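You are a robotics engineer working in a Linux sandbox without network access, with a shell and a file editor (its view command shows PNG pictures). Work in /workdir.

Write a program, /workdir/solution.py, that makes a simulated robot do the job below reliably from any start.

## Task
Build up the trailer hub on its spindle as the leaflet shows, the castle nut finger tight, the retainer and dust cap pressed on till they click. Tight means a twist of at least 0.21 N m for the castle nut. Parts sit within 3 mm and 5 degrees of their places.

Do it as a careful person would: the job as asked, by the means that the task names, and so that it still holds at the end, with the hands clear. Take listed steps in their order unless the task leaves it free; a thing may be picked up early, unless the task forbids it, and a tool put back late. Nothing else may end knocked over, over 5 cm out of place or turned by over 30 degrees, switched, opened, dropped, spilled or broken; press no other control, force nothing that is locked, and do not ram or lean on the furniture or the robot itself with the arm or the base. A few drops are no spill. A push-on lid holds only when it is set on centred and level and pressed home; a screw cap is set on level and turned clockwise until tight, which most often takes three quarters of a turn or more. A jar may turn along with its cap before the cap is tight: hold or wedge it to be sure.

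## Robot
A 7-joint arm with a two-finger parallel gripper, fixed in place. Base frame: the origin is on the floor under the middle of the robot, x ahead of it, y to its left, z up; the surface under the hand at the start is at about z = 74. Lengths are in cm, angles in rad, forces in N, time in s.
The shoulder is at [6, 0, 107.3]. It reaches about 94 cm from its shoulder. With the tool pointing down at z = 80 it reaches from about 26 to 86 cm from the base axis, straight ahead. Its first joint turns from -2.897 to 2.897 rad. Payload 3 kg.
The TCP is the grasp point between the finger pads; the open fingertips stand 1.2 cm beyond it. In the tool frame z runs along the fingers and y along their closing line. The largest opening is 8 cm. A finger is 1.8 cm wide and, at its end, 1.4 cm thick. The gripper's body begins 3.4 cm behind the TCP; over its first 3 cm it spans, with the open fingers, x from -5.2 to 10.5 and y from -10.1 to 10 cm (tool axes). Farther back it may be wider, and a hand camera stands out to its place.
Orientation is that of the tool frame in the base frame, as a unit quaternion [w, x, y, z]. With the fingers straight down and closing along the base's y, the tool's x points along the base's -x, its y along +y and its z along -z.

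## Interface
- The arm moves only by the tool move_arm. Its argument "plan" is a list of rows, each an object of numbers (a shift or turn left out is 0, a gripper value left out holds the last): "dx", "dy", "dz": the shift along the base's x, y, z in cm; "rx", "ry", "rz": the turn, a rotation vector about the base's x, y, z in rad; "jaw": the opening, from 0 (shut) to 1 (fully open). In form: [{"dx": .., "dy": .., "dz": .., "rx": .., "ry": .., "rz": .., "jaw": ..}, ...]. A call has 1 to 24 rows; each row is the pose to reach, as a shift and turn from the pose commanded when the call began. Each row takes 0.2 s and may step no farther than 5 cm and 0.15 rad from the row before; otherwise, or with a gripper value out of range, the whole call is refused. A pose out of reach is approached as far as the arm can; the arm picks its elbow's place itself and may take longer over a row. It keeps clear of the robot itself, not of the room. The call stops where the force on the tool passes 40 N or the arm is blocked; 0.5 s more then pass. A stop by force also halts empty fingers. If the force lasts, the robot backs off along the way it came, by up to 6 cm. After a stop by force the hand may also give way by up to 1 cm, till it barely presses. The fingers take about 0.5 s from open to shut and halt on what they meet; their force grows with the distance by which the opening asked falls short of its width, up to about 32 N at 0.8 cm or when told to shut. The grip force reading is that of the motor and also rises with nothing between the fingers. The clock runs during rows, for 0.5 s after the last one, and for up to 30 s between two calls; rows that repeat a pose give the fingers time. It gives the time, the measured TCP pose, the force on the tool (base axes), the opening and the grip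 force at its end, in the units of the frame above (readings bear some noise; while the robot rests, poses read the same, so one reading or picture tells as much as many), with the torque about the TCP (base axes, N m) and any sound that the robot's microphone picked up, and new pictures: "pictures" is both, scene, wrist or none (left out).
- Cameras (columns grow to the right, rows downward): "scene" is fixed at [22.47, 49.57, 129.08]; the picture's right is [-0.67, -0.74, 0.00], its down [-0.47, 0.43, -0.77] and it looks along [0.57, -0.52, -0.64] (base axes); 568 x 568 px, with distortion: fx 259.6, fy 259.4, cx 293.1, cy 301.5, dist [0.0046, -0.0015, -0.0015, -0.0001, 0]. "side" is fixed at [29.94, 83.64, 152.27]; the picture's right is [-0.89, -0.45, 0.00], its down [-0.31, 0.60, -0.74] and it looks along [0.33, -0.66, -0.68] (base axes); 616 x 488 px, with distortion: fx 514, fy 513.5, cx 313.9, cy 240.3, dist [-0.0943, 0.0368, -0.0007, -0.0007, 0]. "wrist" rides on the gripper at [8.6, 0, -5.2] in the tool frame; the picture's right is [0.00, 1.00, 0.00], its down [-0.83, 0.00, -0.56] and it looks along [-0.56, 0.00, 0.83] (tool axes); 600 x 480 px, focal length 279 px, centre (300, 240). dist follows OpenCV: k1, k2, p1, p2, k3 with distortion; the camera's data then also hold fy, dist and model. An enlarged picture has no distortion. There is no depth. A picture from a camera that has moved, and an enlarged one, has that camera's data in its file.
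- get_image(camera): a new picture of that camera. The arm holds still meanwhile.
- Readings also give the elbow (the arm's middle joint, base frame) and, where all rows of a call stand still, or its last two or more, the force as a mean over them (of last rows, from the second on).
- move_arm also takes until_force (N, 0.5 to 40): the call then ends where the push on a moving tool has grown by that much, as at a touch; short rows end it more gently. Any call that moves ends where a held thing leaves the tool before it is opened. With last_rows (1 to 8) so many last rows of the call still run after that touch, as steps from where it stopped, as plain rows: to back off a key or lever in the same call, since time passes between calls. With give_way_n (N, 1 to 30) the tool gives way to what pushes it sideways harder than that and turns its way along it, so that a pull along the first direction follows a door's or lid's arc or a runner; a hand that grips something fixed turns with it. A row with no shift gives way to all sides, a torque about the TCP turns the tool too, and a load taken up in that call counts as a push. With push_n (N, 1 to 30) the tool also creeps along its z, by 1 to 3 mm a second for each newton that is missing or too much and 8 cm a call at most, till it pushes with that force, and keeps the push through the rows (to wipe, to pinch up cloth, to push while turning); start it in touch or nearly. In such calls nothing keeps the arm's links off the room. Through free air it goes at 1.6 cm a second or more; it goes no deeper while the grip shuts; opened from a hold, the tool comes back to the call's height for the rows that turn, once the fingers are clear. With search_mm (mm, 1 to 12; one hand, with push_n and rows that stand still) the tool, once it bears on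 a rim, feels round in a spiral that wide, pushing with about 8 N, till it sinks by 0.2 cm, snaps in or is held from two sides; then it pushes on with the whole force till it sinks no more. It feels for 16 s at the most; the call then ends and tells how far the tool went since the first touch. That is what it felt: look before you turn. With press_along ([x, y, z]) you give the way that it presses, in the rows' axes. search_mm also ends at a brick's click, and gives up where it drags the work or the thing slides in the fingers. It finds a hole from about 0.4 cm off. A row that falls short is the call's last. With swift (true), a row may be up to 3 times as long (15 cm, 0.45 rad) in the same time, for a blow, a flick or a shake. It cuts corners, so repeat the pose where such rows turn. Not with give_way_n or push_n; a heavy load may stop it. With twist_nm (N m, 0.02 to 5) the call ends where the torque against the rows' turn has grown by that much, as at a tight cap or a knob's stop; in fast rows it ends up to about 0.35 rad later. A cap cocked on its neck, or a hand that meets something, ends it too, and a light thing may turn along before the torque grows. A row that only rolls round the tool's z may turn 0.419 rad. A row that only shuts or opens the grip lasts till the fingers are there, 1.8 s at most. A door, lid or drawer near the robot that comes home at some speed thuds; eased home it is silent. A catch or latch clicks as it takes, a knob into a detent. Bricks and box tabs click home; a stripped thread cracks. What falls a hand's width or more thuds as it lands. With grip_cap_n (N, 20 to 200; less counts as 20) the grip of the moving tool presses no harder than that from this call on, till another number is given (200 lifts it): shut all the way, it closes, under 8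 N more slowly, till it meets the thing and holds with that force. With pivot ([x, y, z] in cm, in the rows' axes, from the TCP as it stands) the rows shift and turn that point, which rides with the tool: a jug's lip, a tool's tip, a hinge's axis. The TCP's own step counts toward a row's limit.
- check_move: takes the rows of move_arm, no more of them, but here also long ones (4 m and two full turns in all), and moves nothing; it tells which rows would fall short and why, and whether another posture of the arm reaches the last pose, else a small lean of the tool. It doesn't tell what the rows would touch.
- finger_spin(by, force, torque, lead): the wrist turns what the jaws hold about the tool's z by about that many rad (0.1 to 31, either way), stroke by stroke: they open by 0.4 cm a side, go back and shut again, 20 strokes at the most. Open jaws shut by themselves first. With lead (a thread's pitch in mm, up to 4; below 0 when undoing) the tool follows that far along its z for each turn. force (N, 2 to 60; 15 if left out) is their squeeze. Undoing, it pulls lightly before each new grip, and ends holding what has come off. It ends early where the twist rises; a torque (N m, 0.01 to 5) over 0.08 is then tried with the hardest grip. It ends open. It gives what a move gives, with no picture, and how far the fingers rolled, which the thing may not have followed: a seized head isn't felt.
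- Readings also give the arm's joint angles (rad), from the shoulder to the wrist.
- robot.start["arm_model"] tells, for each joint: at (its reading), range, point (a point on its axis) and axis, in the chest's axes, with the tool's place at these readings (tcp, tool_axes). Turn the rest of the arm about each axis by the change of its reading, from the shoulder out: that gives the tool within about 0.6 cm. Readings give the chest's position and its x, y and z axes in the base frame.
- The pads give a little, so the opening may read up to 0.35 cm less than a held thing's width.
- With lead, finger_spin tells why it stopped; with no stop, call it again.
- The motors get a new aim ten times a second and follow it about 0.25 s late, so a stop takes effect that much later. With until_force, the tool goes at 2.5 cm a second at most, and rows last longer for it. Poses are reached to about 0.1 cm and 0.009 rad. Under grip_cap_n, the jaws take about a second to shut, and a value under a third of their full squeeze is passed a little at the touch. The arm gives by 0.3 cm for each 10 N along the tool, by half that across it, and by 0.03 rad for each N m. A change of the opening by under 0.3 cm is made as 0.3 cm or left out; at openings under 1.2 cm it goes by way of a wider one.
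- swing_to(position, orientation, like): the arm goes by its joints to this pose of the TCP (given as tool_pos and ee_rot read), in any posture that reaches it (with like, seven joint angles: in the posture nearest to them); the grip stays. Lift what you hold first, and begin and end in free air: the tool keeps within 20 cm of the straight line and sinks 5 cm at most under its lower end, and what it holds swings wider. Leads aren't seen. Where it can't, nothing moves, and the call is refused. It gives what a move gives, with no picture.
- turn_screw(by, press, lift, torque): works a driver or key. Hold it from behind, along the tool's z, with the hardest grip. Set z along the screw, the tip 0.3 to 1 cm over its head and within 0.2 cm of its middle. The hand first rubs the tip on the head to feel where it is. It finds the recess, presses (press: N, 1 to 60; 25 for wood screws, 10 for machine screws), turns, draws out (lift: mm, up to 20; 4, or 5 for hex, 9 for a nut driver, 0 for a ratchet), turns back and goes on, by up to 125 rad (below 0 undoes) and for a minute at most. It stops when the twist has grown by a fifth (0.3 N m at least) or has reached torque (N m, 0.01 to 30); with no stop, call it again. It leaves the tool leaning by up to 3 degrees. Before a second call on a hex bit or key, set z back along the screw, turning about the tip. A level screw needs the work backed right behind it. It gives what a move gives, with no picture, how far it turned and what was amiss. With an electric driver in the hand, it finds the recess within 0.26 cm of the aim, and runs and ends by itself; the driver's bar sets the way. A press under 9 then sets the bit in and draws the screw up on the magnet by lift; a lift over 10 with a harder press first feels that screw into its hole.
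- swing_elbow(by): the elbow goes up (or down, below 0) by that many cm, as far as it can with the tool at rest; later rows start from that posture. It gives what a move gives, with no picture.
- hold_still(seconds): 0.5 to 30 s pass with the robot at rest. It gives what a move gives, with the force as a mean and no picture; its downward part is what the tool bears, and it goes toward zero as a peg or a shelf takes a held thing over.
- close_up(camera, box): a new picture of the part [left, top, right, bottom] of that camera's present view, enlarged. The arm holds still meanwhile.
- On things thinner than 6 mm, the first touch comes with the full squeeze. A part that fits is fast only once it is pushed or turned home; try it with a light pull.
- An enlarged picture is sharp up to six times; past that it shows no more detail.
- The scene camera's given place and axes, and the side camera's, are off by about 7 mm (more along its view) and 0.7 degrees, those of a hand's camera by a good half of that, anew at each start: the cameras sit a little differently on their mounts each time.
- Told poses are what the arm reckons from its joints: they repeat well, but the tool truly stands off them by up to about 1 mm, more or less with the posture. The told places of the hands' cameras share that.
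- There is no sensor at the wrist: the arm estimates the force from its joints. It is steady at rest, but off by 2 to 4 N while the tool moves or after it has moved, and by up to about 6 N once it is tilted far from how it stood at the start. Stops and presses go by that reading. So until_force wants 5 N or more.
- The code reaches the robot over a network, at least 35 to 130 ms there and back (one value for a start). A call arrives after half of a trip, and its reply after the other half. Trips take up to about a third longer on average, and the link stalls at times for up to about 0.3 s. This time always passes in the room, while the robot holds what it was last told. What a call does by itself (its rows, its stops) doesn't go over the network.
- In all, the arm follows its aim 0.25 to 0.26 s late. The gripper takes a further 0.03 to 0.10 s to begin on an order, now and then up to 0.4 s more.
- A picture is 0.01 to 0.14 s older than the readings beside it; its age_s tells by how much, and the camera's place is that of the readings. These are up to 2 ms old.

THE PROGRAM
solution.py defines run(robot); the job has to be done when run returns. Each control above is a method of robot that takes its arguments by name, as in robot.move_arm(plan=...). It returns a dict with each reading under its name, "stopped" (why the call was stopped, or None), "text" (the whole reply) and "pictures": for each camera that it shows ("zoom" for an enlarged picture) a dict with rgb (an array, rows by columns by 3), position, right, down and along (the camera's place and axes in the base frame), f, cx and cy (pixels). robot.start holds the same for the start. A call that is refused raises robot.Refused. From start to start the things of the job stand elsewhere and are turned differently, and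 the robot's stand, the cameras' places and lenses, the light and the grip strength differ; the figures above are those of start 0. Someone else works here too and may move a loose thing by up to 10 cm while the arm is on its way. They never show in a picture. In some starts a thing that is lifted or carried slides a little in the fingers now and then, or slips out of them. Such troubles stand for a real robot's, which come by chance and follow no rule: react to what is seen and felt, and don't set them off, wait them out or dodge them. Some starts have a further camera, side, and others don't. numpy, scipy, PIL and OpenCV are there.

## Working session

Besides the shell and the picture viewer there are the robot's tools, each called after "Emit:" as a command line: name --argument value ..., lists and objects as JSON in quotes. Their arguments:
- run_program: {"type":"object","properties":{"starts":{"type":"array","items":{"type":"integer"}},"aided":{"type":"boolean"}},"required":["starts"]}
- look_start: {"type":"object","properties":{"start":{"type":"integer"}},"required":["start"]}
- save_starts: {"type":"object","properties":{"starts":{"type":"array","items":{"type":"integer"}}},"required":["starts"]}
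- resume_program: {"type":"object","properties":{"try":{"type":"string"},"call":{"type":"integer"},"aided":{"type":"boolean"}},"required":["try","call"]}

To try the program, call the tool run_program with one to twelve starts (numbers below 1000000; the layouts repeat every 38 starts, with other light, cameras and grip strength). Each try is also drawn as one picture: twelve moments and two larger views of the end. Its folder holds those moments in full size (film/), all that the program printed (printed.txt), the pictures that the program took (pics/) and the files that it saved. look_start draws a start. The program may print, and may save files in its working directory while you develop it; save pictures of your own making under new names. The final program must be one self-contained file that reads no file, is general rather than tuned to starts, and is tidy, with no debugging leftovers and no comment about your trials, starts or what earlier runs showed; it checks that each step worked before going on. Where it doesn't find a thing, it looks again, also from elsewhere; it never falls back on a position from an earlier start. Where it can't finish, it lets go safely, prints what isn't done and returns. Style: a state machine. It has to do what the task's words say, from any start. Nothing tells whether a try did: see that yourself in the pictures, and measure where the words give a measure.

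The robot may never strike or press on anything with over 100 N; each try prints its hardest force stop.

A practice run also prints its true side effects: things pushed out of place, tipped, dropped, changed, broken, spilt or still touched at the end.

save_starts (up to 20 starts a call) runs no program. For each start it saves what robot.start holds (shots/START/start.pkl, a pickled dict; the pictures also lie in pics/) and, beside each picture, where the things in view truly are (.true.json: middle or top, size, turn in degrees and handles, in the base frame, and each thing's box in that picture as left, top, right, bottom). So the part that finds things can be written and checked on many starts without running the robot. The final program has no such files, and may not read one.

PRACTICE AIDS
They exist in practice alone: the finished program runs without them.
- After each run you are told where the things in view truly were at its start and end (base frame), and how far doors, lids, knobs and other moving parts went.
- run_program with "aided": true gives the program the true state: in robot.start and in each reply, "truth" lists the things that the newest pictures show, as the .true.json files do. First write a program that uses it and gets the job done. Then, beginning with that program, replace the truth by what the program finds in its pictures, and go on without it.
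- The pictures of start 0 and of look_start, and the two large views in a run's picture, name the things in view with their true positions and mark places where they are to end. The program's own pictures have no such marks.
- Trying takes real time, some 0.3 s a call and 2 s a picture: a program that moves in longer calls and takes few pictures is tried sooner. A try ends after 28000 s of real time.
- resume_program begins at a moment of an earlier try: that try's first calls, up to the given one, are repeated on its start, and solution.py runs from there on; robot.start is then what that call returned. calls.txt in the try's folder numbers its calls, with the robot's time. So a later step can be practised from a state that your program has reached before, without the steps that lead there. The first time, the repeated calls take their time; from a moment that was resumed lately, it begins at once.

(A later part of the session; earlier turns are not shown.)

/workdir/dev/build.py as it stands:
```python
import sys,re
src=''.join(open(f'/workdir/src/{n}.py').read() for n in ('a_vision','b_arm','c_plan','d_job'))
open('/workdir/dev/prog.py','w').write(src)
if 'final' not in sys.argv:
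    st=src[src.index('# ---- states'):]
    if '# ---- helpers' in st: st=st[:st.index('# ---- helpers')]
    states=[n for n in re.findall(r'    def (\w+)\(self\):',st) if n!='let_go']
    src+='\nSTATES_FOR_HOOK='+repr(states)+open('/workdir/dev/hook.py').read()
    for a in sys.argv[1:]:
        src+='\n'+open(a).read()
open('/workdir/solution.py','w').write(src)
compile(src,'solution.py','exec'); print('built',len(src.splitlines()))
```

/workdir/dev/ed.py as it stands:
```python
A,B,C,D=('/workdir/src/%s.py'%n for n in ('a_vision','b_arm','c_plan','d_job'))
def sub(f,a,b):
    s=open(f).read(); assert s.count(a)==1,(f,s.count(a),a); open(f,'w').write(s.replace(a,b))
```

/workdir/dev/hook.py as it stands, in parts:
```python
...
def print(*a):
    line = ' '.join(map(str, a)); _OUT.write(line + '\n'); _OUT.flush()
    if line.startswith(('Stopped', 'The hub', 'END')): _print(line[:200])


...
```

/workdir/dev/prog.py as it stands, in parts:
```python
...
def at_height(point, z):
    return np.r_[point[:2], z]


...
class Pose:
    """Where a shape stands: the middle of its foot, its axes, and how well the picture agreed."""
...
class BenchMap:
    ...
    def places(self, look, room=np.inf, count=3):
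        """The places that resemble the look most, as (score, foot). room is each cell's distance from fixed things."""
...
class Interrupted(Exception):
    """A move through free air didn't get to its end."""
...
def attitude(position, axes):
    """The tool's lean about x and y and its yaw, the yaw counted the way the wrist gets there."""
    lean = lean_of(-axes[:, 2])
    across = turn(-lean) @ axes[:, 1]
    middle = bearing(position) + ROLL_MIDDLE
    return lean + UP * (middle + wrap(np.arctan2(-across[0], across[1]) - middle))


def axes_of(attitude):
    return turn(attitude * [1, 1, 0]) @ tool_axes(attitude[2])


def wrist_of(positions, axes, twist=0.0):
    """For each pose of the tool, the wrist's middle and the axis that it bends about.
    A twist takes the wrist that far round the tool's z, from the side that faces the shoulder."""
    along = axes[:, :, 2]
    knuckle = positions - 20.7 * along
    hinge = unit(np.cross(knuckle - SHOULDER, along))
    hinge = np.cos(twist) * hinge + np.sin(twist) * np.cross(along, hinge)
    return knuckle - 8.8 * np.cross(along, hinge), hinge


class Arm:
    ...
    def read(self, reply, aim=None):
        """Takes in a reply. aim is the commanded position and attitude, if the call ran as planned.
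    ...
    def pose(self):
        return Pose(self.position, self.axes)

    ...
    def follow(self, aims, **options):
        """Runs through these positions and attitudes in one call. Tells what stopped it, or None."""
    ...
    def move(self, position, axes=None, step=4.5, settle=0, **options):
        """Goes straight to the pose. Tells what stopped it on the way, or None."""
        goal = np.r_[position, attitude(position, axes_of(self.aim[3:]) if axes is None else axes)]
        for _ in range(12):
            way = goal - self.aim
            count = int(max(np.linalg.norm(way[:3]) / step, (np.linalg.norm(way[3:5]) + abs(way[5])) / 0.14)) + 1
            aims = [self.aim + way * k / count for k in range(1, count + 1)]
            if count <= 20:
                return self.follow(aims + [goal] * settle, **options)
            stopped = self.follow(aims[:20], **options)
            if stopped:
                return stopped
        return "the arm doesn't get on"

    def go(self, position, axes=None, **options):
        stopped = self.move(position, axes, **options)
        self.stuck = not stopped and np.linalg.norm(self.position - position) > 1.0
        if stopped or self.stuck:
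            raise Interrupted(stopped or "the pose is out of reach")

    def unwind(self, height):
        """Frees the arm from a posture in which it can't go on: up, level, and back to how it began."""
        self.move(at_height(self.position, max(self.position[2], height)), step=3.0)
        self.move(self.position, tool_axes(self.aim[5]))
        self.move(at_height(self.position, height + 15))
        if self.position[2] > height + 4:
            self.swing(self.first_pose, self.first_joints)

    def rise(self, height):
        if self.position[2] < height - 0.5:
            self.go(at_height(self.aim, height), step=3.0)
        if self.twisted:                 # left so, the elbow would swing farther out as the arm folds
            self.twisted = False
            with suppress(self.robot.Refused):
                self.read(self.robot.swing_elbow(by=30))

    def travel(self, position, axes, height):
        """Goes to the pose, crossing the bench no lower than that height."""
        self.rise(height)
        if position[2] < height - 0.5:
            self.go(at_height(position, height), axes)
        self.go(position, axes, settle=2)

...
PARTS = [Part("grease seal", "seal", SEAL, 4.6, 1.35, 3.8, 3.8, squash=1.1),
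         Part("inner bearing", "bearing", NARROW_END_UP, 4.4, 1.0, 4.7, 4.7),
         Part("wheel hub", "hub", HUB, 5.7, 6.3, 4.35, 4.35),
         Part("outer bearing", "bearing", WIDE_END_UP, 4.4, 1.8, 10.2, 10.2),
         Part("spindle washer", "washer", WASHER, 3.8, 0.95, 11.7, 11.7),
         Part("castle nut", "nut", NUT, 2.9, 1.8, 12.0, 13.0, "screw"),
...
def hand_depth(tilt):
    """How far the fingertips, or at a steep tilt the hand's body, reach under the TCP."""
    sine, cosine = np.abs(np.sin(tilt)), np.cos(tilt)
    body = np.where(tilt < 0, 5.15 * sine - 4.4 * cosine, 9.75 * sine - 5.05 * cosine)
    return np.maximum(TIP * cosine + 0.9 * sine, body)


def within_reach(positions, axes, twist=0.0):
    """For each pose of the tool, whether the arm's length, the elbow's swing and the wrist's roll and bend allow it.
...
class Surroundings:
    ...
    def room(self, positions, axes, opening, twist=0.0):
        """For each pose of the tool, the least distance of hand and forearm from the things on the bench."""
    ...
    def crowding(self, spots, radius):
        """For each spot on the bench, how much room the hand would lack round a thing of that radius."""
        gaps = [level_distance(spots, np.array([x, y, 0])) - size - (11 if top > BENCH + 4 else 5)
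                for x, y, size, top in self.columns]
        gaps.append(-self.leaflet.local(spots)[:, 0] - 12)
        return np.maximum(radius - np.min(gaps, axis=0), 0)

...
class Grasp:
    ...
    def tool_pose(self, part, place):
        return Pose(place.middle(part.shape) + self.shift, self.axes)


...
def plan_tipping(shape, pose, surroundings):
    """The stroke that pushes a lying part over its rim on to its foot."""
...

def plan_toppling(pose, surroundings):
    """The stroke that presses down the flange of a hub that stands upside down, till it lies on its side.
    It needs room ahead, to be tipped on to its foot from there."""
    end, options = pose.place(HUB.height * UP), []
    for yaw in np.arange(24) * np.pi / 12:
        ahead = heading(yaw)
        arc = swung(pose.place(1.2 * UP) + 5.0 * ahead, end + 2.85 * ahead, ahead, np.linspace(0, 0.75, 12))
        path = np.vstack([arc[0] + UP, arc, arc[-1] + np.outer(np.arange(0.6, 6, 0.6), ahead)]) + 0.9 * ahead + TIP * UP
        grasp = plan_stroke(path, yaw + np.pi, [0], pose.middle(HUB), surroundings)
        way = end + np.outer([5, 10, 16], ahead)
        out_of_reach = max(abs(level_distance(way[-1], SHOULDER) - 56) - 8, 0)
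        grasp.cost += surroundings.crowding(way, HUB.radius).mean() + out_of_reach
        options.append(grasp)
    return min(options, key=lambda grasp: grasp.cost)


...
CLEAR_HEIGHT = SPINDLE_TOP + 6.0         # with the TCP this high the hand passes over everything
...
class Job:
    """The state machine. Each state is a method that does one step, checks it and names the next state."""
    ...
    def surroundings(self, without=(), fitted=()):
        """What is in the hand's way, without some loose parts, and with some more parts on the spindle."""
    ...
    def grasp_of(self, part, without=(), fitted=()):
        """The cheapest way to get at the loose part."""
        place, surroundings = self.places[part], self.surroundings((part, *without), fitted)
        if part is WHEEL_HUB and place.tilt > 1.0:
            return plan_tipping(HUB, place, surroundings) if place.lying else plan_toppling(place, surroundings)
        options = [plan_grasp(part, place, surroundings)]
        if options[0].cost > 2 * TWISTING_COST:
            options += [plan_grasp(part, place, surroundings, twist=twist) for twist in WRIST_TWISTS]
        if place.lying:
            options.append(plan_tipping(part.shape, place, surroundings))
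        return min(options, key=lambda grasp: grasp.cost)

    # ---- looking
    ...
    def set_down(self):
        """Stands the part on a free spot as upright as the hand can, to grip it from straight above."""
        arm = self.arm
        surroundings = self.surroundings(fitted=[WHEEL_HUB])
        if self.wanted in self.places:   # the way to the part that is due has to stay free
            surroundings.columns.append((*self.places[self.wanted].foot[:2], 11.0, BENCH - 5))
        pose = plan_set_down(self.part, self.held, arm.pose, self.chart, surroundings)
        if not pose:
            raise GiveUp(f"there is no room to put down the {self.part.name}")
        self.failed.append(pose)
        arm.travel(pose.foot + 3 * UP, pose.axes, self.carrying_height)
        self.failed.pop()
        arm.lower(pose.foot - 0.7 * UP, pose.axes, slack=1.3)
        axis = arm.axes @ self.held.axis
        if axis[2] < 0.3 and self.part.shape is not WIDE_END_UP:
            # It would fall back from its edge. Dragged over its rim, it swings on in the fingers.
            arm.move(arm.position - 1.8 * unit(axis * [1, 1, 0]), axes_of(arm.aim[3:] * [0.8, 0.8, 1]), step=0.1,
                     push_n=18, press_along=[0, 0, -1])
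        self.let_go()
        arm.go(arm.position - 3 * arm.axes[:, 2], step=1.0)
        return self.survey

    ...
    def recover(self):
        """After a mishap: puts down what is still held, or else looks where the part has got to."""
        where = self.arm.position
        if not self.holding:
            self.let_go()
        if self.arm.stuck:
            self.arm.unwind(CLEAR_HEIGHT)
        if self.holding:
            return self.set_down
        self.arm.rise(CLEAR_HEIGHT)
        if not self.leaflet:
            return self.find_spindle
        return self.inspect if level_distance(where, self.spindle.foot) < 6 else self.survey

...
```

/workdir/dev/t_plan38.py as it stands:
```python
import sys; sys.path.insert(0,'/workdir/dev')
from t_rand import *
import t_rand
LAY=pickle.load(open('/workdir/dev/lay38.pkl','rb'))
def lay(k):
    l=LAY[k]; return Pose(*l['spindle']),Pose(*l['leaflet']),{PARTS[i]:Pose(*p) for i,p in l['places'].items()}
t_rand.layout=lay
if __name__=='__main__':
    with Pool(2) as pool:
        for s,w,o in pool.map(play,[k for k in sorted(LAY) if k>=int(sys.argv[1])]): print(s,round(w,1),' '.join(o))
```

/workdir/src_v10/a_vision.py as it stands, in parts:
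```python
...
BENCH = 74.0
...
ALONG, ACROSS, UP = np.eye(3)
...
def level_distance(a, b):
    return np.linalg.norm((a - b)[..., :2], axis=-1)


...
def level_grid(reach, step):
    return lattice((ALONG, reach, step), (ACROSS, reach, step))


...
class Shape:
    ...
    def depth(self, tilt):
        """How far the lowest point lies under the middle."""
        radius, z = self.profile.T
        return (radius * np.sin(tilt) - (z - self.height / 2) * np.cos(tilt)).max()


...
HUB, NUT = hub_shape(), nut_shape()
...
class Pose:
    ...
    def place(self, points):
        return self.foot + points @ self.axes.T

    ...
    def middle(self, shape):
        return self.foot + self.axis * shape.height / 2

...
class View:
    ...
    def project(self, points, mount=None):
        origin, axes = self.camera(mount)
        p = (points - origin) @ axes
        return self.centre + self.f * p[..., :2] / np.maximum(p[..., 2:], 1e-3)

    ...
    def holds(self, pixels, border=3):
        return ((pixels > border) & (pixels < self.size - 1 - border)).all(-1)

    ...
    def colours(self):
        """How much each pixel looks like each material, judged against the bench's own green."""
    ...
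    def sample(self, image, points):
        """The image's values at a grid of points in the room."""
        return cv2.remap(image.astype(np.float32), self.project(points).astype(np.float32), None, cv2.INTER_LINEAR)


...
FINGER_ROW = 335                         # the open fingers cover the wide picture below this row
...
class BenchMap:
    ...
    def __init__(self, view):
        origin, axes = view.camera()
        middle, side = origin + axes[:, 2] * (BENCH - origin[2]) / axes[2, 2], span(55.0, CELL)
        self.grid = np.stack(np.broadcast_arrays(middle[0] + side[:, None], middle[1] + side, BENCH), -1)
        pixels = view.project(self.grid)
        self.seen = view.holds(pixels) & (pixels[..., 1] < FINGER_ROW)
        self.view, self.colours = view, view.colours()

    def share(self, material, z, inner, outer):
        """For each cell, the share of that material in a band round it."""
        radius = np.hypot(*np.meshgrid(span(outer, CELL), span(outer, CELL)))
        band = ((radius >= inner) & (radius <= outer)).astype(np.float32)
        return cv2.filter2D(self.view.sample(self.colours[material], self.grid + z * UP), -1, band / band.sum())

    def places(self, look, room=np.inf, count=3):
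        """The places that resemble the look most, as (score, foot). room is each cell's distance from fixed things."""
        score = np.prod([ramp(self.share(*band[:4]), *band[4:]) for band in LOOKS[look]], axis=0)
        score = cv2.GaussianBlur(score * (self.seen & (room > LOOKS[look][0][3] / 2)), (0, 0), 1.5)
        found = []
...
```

```bash
cd /workdir; python - <<'E'
import sys; sys.path.insert(0,'dev')
from ed import *
open(C,'a').write('''

def plan_low_way(part, held, start, goal, surroundings, ceiling):
    """The positions and attitudes on a way from over the start to over the goal. It leads no higher than the things
    on the bench make it, since a part that slips out high up may bounce and roll away."""
    shape, end = part.shape, np.r_[goal.foot, attitude(goal.foot, goal.axes)]
    aims = np.linspace(start, end, row_count(end - start, 2.5, 0.12) + 1)
    axes = np.array([axes_of(aim[3:]) for aim in aims])
    middles = aims[:, :3] * [1, 1, 0] + axes @ held.middle(shape)
    depths = np.array([shape.depth(np.arccos(np.clip(up, -1, 1))) for up in (axes @ held.axis)[:, 2]]) - middles[:, 2]
    depths = np.maximum(depths, hand_depth(np.arcsin(-axes[:, 2, 0])))
    tops = [np.where(level_distance(middles, np.array([x, y, 0])) < radius + shape.radius + 3, top + 2, BENCH + 3.6)
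            for x, y, radius, top in surroundings.columns]
    lowest, heights, free = np.max(tops, axis=0) + depths, np.full(len(aims), ceiling), True
    for z in np.arange(ceiling, BENCH, -1.0):
        positions = np.c_[aims[:, :2], np.full(len(aims), z)]
        free &= (z > lowest) & within_reach(positions, axes) & (surroundings.room(positions, axes, part.width) > 2.5)
        heights[free] = z
    heights[0] = max(heights[0], start[2])
    apart = np.abs(np.arange(len(aims))[:, None] - np.arange(len(aims)))
    aims[:, 2] = (heights - 2.5 * np.maximum(apart - 1, 0)).max(1)
    return aims
''')
sub(B,'''def wrist_of(''','''def row_count(way, step, angle):
    """How many rows a change of position and attitude takes, if each goes that far at most."""
    return int(max(np.linalg.norm(way[:3]) / step, (np.linalg.norm(way[3:5]) + abs(way[5])) / angle)) + 1


def wrist_of(''')
sub(B,'''            count = int(max(np.linalg.norm(way[:3]) / step, (np.linalg.norm(way[3:5]) + abs(way[5])) / 0.14)) + 1
''','''            count = row_count(way, step, 0.14)
''')
sub(B,'''    def unwind(self, height):''','''    def trace(self, aims):
        """Goes up to the first of these positions and attitudes, and then through the others."""
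        self.go(aims[0][:3], step=3.0)
        for first in range(1, len(aims), 22):
            stopped = self.follow(aims[first:first + 22])
            if stopped:
                raise Interrupted(stopped)

    def unwind(self, height):''')
sub(D,'''        arm.travel(pose.foot + 3 * UP, pose.axes, self.carrying_height)
        self.failed.pop()
''','''        if arm.twisted or arm.stuck:
            arm.rise(self.carrying_height)
        arm.trace(plan_low_way(self.part, self.held, arm.aim, pose, surroundings, self.carrying_height))
        arm.go(pose.foot + 3 * UP, pose.axes, settle=2)
        self.failed.pop()
''')
E
awk 'length>120' src/*.py; python dev/build.py final; cat dev/t_rand.py | head -70; grep -n "def depth" -A5 src/a_vision.py
```

```text
built 1699
import os; os.environ['OMP_NUM_THREADS']='1'; os.environ['OPENBLAS_NUM_THREADS']='1'
import sys; sys.path.insert(0,'/workdir/dev')
from lab import *
from multiprocessing import Pool
names=['seal','inner','hub','outer','washer','nut','retainer','cap']
SPS=[(68,25,0),(63,20,0),(68,30,0),(58.7,44.6,.785),(63,0,0),(63,10,0),(63,30,0),(73,30,0),(68,20,0),(63,35,0),(63,-10,0),(65.8,37.5,.785),(51.6,51.6,.785),(63,25,0)]
REG=[(-24,22,-16,40),(-24,22,-8,42),(-20,18,-8,33),(-23,12,-24,-3),(-21,10,-35,-15),(-24,24,-40,24),(-26,24,-40,6),(-26,26,-38,15)]
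class Chart:
    def __init__(c,S):
        side=span(55.0,CELL); m=S.place(-8*ALONG); c.grid=np.stack(np.broadcast_arrays(m[0]+side[:,None],m[1]+side,BENCH),-1); loc=S.local(c.grid); c.seen=(np.abs(loc[...,1])<42)&(loc[...,0]>-28)
    def share(c,*a): return np.ones(c.grid.shape[:2])
def layout(seed):
    g=np.random.default_rng(seed); x,y,a=SPS[g.integers(len(SPS))]; S=Pose(np.array([x,y,74.]),turn(a*UP))
    Lf=Pose(S.place(np.array([g.uniform(16.5,23.5),g.uniform(-10,10),0])),turn((a+g.uniform(-.16,.16))*UP)); P={}; R={}
    for k in (2,4,0,1,3,5,6,7):
        p=PARTS[k]; r=5.0 if k==4 else p.shape.radius
        while True:
            loc=np.array([g.uniform(*REG[k][:2]),g.uniform(*REG[k][2:]),0]); f=S.place(loc); q=Lf.local(f)
            if np.hypot(max(abs(loc[0])-5,0),max(abs(loc[1])-7,0))<r+0.5: continue
            if np.hypot(max(-q[0],0),max(abs(q[1])-21.5,0))<r+2.0: continue
            if not 31<level_distance(f,SHOULDER)<88: continue
            if any(level_distance(f,P[o].foot)<r+R[o]+2 for o in P): continue
            break
        P[p]=Pose(f+UP*(1.6 if k==4 else 0),turn(g.uniform(0,6.28)*UP)); R[p]=r
    return S,Lf,P
def play(seed):
    S,Lf,P=layout(seed)
    j=Job.__new__(Job); j.spindle=S; j.leaflet=Lf; j.places=P; j.todo=list(PARTS); j.tries=dict.fromkeys(PARTS,0); j.failed=[]
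    o=[]; worst=9
    while j.todo:
        if len(o)>20: o.append('LOOP'); worst=-98; break
        j.choose(); p=j.part; j.tries[p]+=1; g=j.grasp_of(p); n=names[PARTS.index(p)]
        where=f"@{level_distance(P[p].foot,SHOULDER):.0f} leaf{Lf.local(P[p].foot)[:2].round(0)} sp{S.local(P[p].foot)[:2].round(0)}"
        if g.cost>=NO_WAY: o.append(n+' NONE '+where); worst=-99; break
        h=g.tool_pose(p,P[p]); room=j.surroundings((p,)).room(h.foot[None],h.axes[None],p.opening,g.twist)[0]; place=P.pop(p); worst=min(worst,room)
        txt=f"{n}(t{np.arcsin(-g.axes[2,0]):.2f} r{room:.1f}{' TW%.2f'%g.twist if g.twist else ''}{where if room<0 else ''})"
        if p is j.todo[0] and g.direct:
            j.todo.remove(p)
            if room<0.5: o.append(txt)
            continue
        held=Pose(h.local(place.foot),h.axes.T@place.axes); sur=j.surroundings(fitted=[WHEEL_HUB])
        if j.wanted in P: sur.columns.append((*P[j.wanted].foot[:2],11.0,BENCH-5))
        d=plan_set_down(p,held,h,Chart(S),sur)
        if not d: o.append('NOROOM'); worst=-97; break
        P[p]=Pose(at_height(d.place(held.foot),BENCH),turn(Pose(0,d.axes@held.axes).yaw*UP)); o.append(txt+'>'+('' if p is j.wanted else '*'))
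    return seed,worst,o
if __name__=='__main__':
    with Pool(int(sys.argv[3]) if len(sys.argv)>3 else 4) as pool: Rr=pool.map(play,range(int(sys.argv[1]),int(sys.argv[2])),1)
    for s,w,o in sorted(Rr,key=lambda r:r[1]):
        if w<-0.3: print(s,round(w,1),' '.join(o))
    print(len(Rr),np.histogram([r[1] for r in Rr],[-100,-3,-1,-0.3,0.3,0.7,10])[0])
120:    def depth(self, tilt):
121-        """How far the lowest point lies under the middle."""
122-        radius, z = self.profile.T
123-        return (radius * np.sin(tilt) - (z - self.height / 2) * np.cos(tilt)).max()
124-
125-
```

```bash
cd /workdir; python - <<'E'
import sys; sys.path.insert(0,'dev')
from ed import *
sub(D,'''        if arm.twisted or arm.stuck:
            arm.rise(self.carrying_height)
        arm.trace(plan_low_way(self.part, self.held, arm.aim, pose, surroundings, self.carrying_height))
        arm.go(pose.foot + 3 * UP, pose.axes, settle=2)
''','''        stays_low = arm.position[2] < CLEAR_HEIGHT - 2 and not arm.twisted
        if stays_low:
            arm.trace(plan_low_way(self.part, self.held, arm.aim, pose, surroundings, self.carrying_height))
        arm.travel(pose.foot + 3 * UP, pose.axes, BENCH if stays_low else self.carrying_height)
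''')
sub(D,'''        if self.holding:
            return self.set_down
        self.arm.rise(CLEAR_HEIGHT)
''','''        self.arm.rise(CLEAR_HEIGHT)
        if self.holding:
            return self.set_down
''')
sub(C,'''    heights[0] = max(heights[0], start[2])
''','')
s=open('dev/t_rand.py').read()
s=s.replace("        P[p]=Pose(at_height(d.place","""        if not g.twist and os.environ.get('LOW'):
            j.held=held; j.part=p; st=np.r_[h.foot+2*UP,attitude(h.foot,h.axes)]; w=plan_low_way(p,held,st,d,sur,j.carrying_height)
            assert np.linalg.norm(np.diff(w[:,:3],axis=0),axis=1).max()<4.5
            txt+=f" d{level_distance(h.foot,d.foot):.0f} z0 {st[2]-74:.1f} {(w[:,2]-74).round().astype(int).tolist()} goal {d.foot[2]-74:.1f}\\n    "
        P[p]=Pose(at_height(d.place""")
open('dev/t_rand.py','w').write(s)
E
python dev/build.py final; time LOW=1 python dev/t_plan38.py 22 | cut -c1-210
```

```text
built 1698
22 1.7 cap(t-0.22 r1.8) d26 z0 4.5 [14, 14, 15, 15, 15, 14, 14, 13, 13, 12, 11, 9] goal 2.4
    >
23 1.1 retainer(t-0.00 r1.5) d26 z0 3.4 [8, 8, 8, 7, 5, 5, 5, 5, 5, 5, 5, 5] goal 1.3
    > cap(t-0.22 r1.1) d25 z0 4.4 [17, 17, 17, 17, 17, 17, 15, 14, 12, 12, 11, 9, 6] goal 2.4
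    >
24 1.8 inner(t-0.12 r1.8) d30 z0 3.2 [13, 14, 16, 16, 16, 17, 17, 17, 17, 17, 17, 17, 17, 17, 17, 17, 17, 16, 16, 16, 16, 14, 13, 13, 13, 12, 12, 10, 8, 6, 5, 5] goal 1.3
    > retainer(t0.12 r4.8) d10 z0 3.4 [5, 5, 5, 5, 5, 5] goal 1.3
    >
25 2.2 nut(t-0.00 r3.3) d8 z0 3.8 [8, 8, 7, 6, 6] goal 1.8
    > retainer(t-0.00 r2.4) d25 z0 3.4 [13, 13, 13, 13, 13, 13, 13, 13, 13, 13, 13, 13, 13, 11, 8, 8, 8, 7, 7, 7, 7, 7, 7, 6, 5] goal 1.4
    > hub(t0.42 r6.2) d17 z0 8.3 [11, 11, 11, 11, 11, 11, 11, 11] goal 6.3
    >
26 0.8 
27 1.9 nut(t-0.00 r2.2) d20 z0 3.7 [9, 10, 10, 10, 10, 11, 11, 11, 11, 11, 11, 11, 10, 9, 9, 8, 7, 7, 7, 6, 6, 6, 6] goal 1.8
    >
28 2.0 
29 -0.1 inner(t-0.78 r-0.1 TW-0.50@88 leaf[-6. -7.] sp[18. -1.])> outer(t-0.00 r2.2) d11 z0 3.9 [9, 9, 8, 7, 6, 6, 6, 6, 7, 7, 7, 7, 7, 6] goal 1.8
    > nut(t-0.00 r3.6) d14 z0 3.9 [8, 8, 7, 7, 7, 7, 7, 7, 7, 6, 6, 6, 6, 6, 6] goal 1.8
    > retainer(t-0.33 r0.9 TW0.25)>
30 0.9 nut(t-0.00 r0.9) d13 z0 3.8 [13, 13, 13, 11, 8, 7, 6, 6, 6, 6, 6] goal 1.8
    >
31 1.5 inner(t0.12 r2.0) d29 z0 3.2 [12, 13, 15, 16, 16, 16, 16, 16, 14, 12, 11, 10, 8] goal 1.3
    > washer(t-0.00 r2.8) d7 z0 4.6 [9, 9, 8, 8, 8, 7, 5, 5] goal 1.2
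    >
32 2.0 inner(t0.22 r3.0) d13 z0 3.2 [5, 5, 5, 5, 5, 5, 5] goal 1.4
    > retainer(t-0.00 r2.5) d9 z0 3.4 [10, 10, 8, 5, 5] goal 1.3
    > hub(t0.12 r5.9) d15 z0 8.3 [10, 10, 10, 10, 10, 10, 10, 10] goal 6.3
    >
33 2.0 cap(t-0.22 r2.7) d25 z0 4.4 [10, 11, 11, 11, 10, 8, 7, 6, 6, 6, 6] goal 2.4
    > hub(t0.12 r9.6) d13 z0 8.3 [10, 10, 10, 10, 10, 10, 10] goal 6.3
    >
34 1.3 nut(t0.42 r1.3) d32 z0 3.8 [12, 13, 14, 14, 14, 14, 14, 13, 13, 12, 11, 9, 7, 6] goal 1.8
    >
35 1.5 seal(t0.12 r2.8) d10 z0 3.3 [5, 5, 5, 5, 5] goal 1.3
    >
36 1.2 nut(t-0.00 r1.8) d9 z0 3.8 [11, 11, 9, 6, 6] goal 1.8
    >
37 0.8 retainer(t-0.00 r2.1) d9 z0 3.4 [13, 13, 11, 8, 6] goal 1.3
    >
real	0m55.889s
user	1m37.424s
sys	0m3.997s
```

```bash
cd /workdir; python - <<'E'
import sys; sys.path.insert(0,'dev')
from ed import *
sub(D,"arm.aim, pose, surroundings, self.carrying_height))","arm.aim, pose, self.surroundings(), self.carrying_height))")
E
cat > /tmp/o_420.py <<'E'
_i=Job.__init__
def _init(self,robot):
    _i(self,robot); self.todo=list(PARTS[2:]); self.wanted=self.part=PARTS[2]
Job.__init__=_init
_t=Job.tip_up
def _tip(self):
    p=self.places[self.part]; print('TIP',p.foot,p.axis,p.tilt,p.match,p.lying,'start',self.grasp.tool_pose(self.part,p).foot,'end',self.grasp.stroke[-1],self.grasp.axes[:,2])
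    _t(self)
    for k in range(3):
        r=self.robot.get_image(camera='scene'); print([(t['name'],t['centre'],t.get('tilt')) for t in r.get('truth',[]) if 'hub' in t['name']]); self.robot.hold_still(seconds=1)
    return None
Job.tip_up=_tip
CPU_GUARD=200
E
python dev/build.py /tmp/o_420.py; awk 'length>120' src/*.py
```

```text
built 1836
```

Emit:
resume_program --try "125_start420" --call 110 --aided true

```text
start 420: the program ran to its end; ended at 266 s after 45 calls; force stops 1, the hardest at 40 N; side effects: hub body on the floor; picture: runs/126_start420/film.png
truly, at the start (base frame, cm): grease seal middle [55.1, 32.2, 74.4], turned 101.0 degrees; taper bearing middle [62.5, 47.6, 74.7], turned -86.0 degrees; wheel hub middle [76.5, 46.9, 78.0], turned -140.0 degrees; taper bearing middle [70.5, 10.1, 74.8], turned 80.0 degrees; spindle washer middle [52.8, 9.9, 75.7], turned 76.0 degrees; castle nut middle [85.8, 24.8, 74.9], turned 40.0 degrees; nut retainer middle [83.3, 14.3, 74.5], turned -83.0 degrees; dust cap middle [58.3, 40.2, 75.6], turned 18.0 degrees; washer rest middle [52.8, 9.9, 74.8], turned -14.0 degrees
truly, at the end (base frame, cm): grease seal middle [68.0, 30.0, 78.2], turned 100.0 degrees; taper bearing middle [68.0, 30.0, 79.5], turned -89.0 degrees; wheel hub middle [-43.6, 69.5, 4.0], turned -161.0 degrees; taper bearing middle [70.5, 10.1, 74.8], turned 80.0 degrees; spindle washer middle [52.8, 9.9, 75.7], turned 76.0 degrees; castle nut middle [73.5, -4.7, 74.9], turned 26.0 degrees; nut retainer middle [83.3, 14.3, 74.5], turned -83.0 degrees; dust cap middle [58.3, 40.2, 75.6], turned 18.0 degrees
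END t 266.4 calls 45 pictures 24 cpu 49
```

```bash
cd /workdir; tail -28 runs/126_start420/dev.txt | cut -c1-260; python - <<'E'
import glob,cv2,numpy as np
fs=sorted(glob.glob('runs/126_start420/film/*.png'))[-4:]+sorted(glob.glob('runs/126_start420/pics/*.png'))[-4:]
ims=[]
for f in fs:
    im=cv2.resize(cv2.imread(f),(400,360)); cv2.putText(im,f.split('/')[-1][:10],(5,20),0,0.6,(0,255,255),2); ims.append(im)
cv2.imwrite('/tmp/a.png',np.vstack([np.hstack(ims[i:i+4]) for i in range(0,8,4)]))
E
```

```text
    mount [-0.1  -0.12 -0.39 -0.16  0.67  0.22] spindle [67.99 30.03 74.  ] 0.002
[16] t=202.7 find_leaflet wheel hub p [68.03 30.01 88.15] op 7.99
[19] t=206.3 survey wheel hub p [ 44.01  29.98 109.99] op 7.99
    fit[11] RETAINER [83.03 14.43 74.04] tilt 0.0 m 0.90 
    fit[12] WASHER [52.69  9.99 75.67] tilt 0.0 m 0.89 
    fit[13] HUB [32.72 54.83 73.99] tilt 0.0 m 0.11 
    fit[14] HUB [84.73 44.24 73.99] tilt 0.0 m 0.10 
    fit[15] HUB [86.55 18.78 74.  ] tilt 0.0 m 0.17 
    fit[16] NUT [73.4  -4.56 74.  ] tilt 0.0 m 0.95 
    fit[17] CAP [58.19 40.16 74.05] tilt 0.0 m 0.98 
    fit[18] WIDE_END_UP [70.4  10.23 74.04] tilt 0.0 m 0.93 
    fit[19] HUB [32.78 54.99 74.02] tilt 0.0 m 0.09 
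    fallen[19] HUB [32.31 52.19 81.99] tilt 180.0 m 0.91 
    leaflet [22.   1.6  0. ] -0.025 0.84
[30] t=208.5 choose wheel hub p [ 44.02  29.99 110.  ] op 7.99
[30] t=208.5 approach wheel hub p [ 44.02  29.99 110.  ] op 7.99
    fit[20] HUB [34.57 52.06 73.96] tilt 0.0 m 0.06 
    fallen[20] HUB [32.32 52.27 82.  ] tilt 180.0 m 0.88 
    grasp roll -1.47 tilt -0.00 shift [-5.7   1.53  5.  ] cost 12.0 direct False twist 0.0 q [ 0.86  0.34  0.35  2.12 -0.18  0.71  1.59]
TIP [32.32 52.27 82.  ] [ 0. -0. -1.] 3.141592653589793 0.8793103448275863 False start [26.62 53.8  83.  ] end [-9.72  2.6  -4.29] [ 0.  0. -1.]
[34] t=237.7 tip_up wheel hub p [26.58 53.7  89.96] op 7.7
      37 move_arm {'until_force': 25} p [22.92, 54.72, 79.21] F [-2.0, 3.1, 0.5] op 0.0 {'row 13: the force on the tool passed its limit at 40 N (the readings
      38 move_arm {} p [22.96, 54.6, 93.04] F [-0.5, 1.4, -1.2] op 0.0 {'heard': 'thud'}
      39 move_arm {} p [23.01, 54.68, 93.0] F [-1.0, 1.3, -1.0] op 7.99 {'heard': 'thud'}
[('wheel hub', [-43.6, 69.5, 4.0], 0)]
[('wheel hub', [-43.6, 69.5, 4.0], 0)]
[('wheel hub', [-43.6, 69.5, 4.0], 0)]
END t 266.4 calls 45 pictures 24 cpu 49
```

View /tmp/a.png

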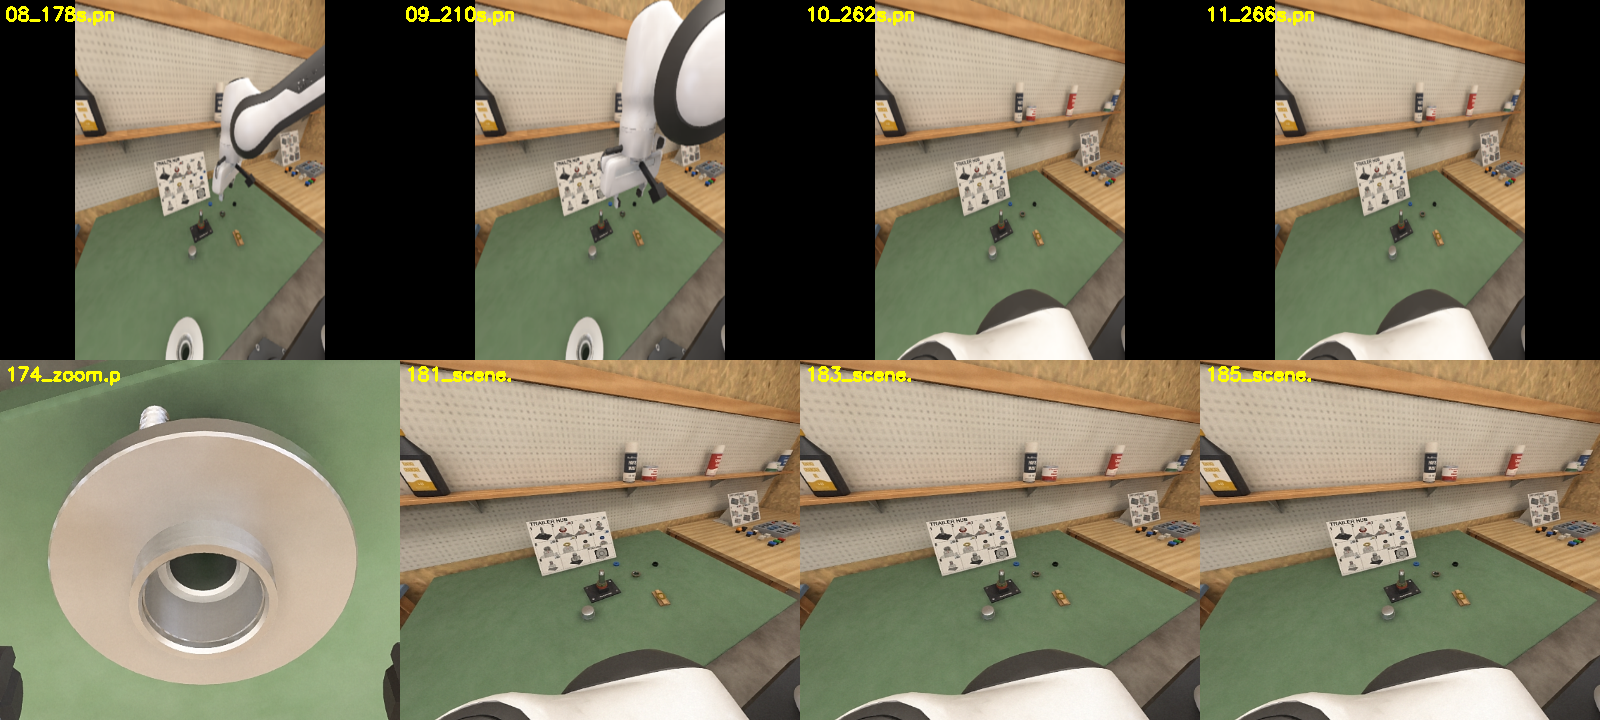

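```bash
cd /workdir; grep -n "def sample" -A6 src/a_vision.py; grep -n "def level_grid" -A3 src/a_vision.py; grep -n "def holds" -A3 src/a_vision.py; python - <<'E'
import sys; sys.path.insert(0,'dev')
from ed import *
sub(A,'''        pixels = view.project(self.grid)
        self.seen = view.holds(pixels) & (pixels[..., 1] < FINGER_ROW)
        self.view, self.colours = view, view.colours()
''','''        self.view, self.colours = view, view.colours()
        self.seen = self.shows(self.grid)

    def shows(self, points):
        pixels = self.view.project(points)
        return self.view.holds(pixels) & (pixels[..., 1] < FINGER_ROW)

    def bare_share(self, points, reach):
        """How much of the ground within that reach of the points is known to be bare bench."""
        spots = points[:, None] + level_grid(reach, 1.0)
        return (self.view.sample(self.colours["green"], spots) * self.shows(spots)).mean()
''')
sub(C,'''def plan_toppling(pose, surroundings):''','''def plan_toppling(pose, chart, surroundings):''')
sub(C,'''    It needs room ahead, to be tipped on to its foot from there."""''','''    It needs bare bench ahead, to be tipped on to its foot from there."""''')
sub(C,'''        grasp.cost += surroundings.crowding(way, HUB.radius).mean() + out_of_reach
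''','''        grasp.cost += surroundings.crowding(way, HUB.radius).mean() + out_of_reach + 30 * (1 - chart.bare_share(way, 8))
''')
sub(D,'''            return plan_tipping(HUB, place, surroundings) if place.lying else plan_toppling(place, surroundings)
''','''            if place.lying:
                return plan_tipping(HUB, place, surroundings)
            return plan_toppling(place, self.chart, surroundings)
''')
E
cat > /tmp/o_420.py <<'E'
_i=Job.__init__
def _init(self,robot):
    _i(self,robot); self.todo=list(PARTS[2:]); self.wanted=self.part=PARTS[2]
Job.__init__=_init
_t=Job.tip_up
def _tip(self):
    p=self.places[self.part]; print('TIP',p.foot,p.axis,p.tilt,p.match,p.lying,'start',self.grasp.tool_pose(self.part,p).foot,'end',self.grasp.stroke[-1],self.grasp.axes[:,2],self.grasp.cost)
    return _t(self)
Job.tip_up=_tip
Job.screw=lambda self:None
CPU_GUARD=250
E
python dev/build.py /tmp/o_420.py; awk 'length>120' src/*.py
```

```text
364:    def sample(self, image, points):
365-        """The image's values at a grid of points in the room."""
366-        return cv2.remap(image.astype(np.float32), self.project(points).astype(np.float32), None, cv2.INTER_LINEAR)
367-
368-
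369-def search(view, shape, poses, shifts, hiders, blur):
370-    """Yields these poses, each with all these shifts, beginning with the one whose edges show best."""
70:def level_grid(reach, step):
71-    return lattice((ALONG, reach, step), (ACROSS, reach, step))
72-
73-
295:    def holds(self, pixels, border=3):
296-        return ((pixels > border) & (pixels < self.size - 1 - border)).all(-1)
297-
298-    def visible(self, shape, pose, hiders=()):
built 1844
```

Emit:
resume_program --try "125_start420" --call 110 --aided true

```text
start 420: the program ran to its end; ended at 488 s after 142 calls; force stops 0; side effects: hub nut is still touched; picture: runs/127_start420/film.png
truly, at the start (base frame, cm): grease seal middle [55.1, 32.2, 74.4], turned 101.0 degrees; taper bearing middle [62.5, 47.6, 74.7], turned -86.0 degrees; wheel hub middle [76.5, 46.9, 78.0], turned -140.0 degrees; taper bearing middle [70.5, 10.1, 74.8], turned 80.0 degrees; spindle washer middle [52.8, 9.9, 75.7], turned 76.0 degrees; castle nut middle [85.8, 24.8, 74.9], turned 40.0 degrees; nut retainer middle [83.3, 14.3, 74.5], turned -83.0 degrees; dust cap middle [58.3, 40.2, 75.6], turned 18.0 degrees; washer rest middle [52.8, 9.9, 74.8], turned -14.0 degrees
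truly, at the end (base frame, cm): wheel hub middle [68.0, 30.0, 82.4], turned 116.0 degrees; taper bearing middle [68.0, 30.0, 85.0], turned 90.0 degrees; spindle washer middle [68.0, 30.0, 85.9], turned 131.0 degrees; castle nut middle [68.0, 30.0, 87.7], turned 56.0 degrees; nut retainer middle [83.3, 14.3, 74.5], turned -83.0 degrees; dust cap middle [58.3, 40.2, 75.6], turned 18.0 degrees; washer rest middle [52.8, 9.9, 74.8], turned -14.0 degrees; leaflet middle [99.6, 31.5, 87.3], turned -90.0 degrees
END t 488.4 calls 142 pictures 47 cpu 120
```

```bash
cd /workdir; grep "TIP\|!!\|thud" runs/127_start420/dev.txt | cut -c1-230; sed -n '/^def plan_low_way/,$p' src/c_plan.py; sed -n '/    def set_down/,/    def carry/p' src/d_job.py; python dev/build.py dev/o_t.py; rm -rf src_v11; cp -r src src_v11
```

```text
TIP [32.42 52.22 81.98] [ 0.  0. -1.] 3.1415926325163688 0.8885714285714286 False start [36.59 48.04 82.98] end [ 7.11 -7.11 -4.29] [ 0.  0. -1.] 16.916379928588867
TIP [38.07 46.55 80.37] [-0.62  0.61 -0.49] 2.086773502043188 0.8529257262927095 True start [32.58 51.94 84.98] end [ 12.04 -11.83  -1.08] [ 0.  0. -1.] 12.00000027398551
def plan_low_way(part, held, start, goal, surroundings, ceiling):
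    """The positions and attitudes on a way from over the start to over the goal. It leads no higher than the things
    on the bench make it, since a part that slips out high up may bounce and roll away."""
    shape, end = part.shape, np.r_[goal.foot, attitude(goal.foot, goal.axes)]
    aims = np.linspace(start, end, row_count(end - start, 2.5, 0.12) + 1)
    axes = np.array([axes_of(aim[3:]) for aim in aims])
    middles = aims[:, :3] * [1, 1, 0] + axes @ held.middle(shape)
    depths = np.array([shape.depth(np.arccos(np.clip(up, -1, 1))) for up in (axes @ held.axis)[:, 2]]) - middles[:, 2]
    depths = np.maximum(depths, hand_depth(np.arcsin(-axes[:, 2, 0])))
    tops = [np.where(level_distance(middles, np.array([x, y, 0])) < radius + shape.radius + 3, top + 2, BENCH + 3.6)
            for x, y, radius, top in surroundings.columns]
    lowest, heights, free = np.max(tops, axis=0) + depths, np.full(len(aims), ceiling), True
    for z in np.arange(ceiling, BENCH, -1.0):
        positions = np.c_[aims[:, :2], np.full(len(aims), z)]
        free &= (z > lowest) & within_reach(positions, axes) & (surroundings.room(positions, axes, part.width) > 2.5)
        heights[free] = z
    apart = np.abs(np.arange(len(aims))[:, None] - np.arange(len(aims)))
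    aims[:, 2] = (heights - 2.5 * np.maximum(apart - 1, 0)).max(1)
    return aims
    def set_down(self):
        """Stands the part on a free spot as upright as the hand can, to grip it from straight above."""
        arm = self.arm
        surroundings = self.surroundings(fitted=[WHEEL_HUB])
        if self.wanted in self.places:   # the way to the part that is due has to stay free
            surroundings.columns.append((*self.places[self.wanted].foot[:2], 11.0, BENCH - 5))
        pose = plan_set_down(self.part, self.held, arm.pose, self.chart, surroundings)
        if not pose:
            raise GiveUp(f"there is no room to put down the {self.part.name}")
        self.failed.append(pose)
        stays_low = arm.position[2] < CLEAR_HEIGHT - 2 and not arm.twisted
        if stays_low:
            arm.trace(plan_low_way(self.part, self.held, arm.aim, pose, self.surroundings(), self.carrying_height))
        arm.travel(pose.foot + 3 * UP, pose.axes, BENCH if stays_low else self.carrying_height)
        self.failed.pop()
        arm.lower(pose.foot - 0.7 * UP, pose.axes, slack=1.3)
        axis = arm.axes @ self.held.axis
        if axis[2] < 0.3 and self.part.shape is not WIDE_END_UP:
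            # It would fall back from its edge. Dragged over its rim, it swings on in the fingers.
            arm.move(arm.position - 1.8 * unit(axis * [1, 1, 0]), axes_of(arm.aim[3:] * [0.8, 0.8, 1]), step=0.1,
                     push_n=18, press_along=[0, 0, -1])
        self.let_go()
        arm.go(arm.position - 3 * arm.axes[:, 2], step=1.0)
        return self.survey

    def carry(self):
built 1834
```

```bash
cd /workdir; echo "CPU_GUARD=700" > dev/o_g.py; python dev/build.py dev/o_g.py
```

```text
built 1834
```

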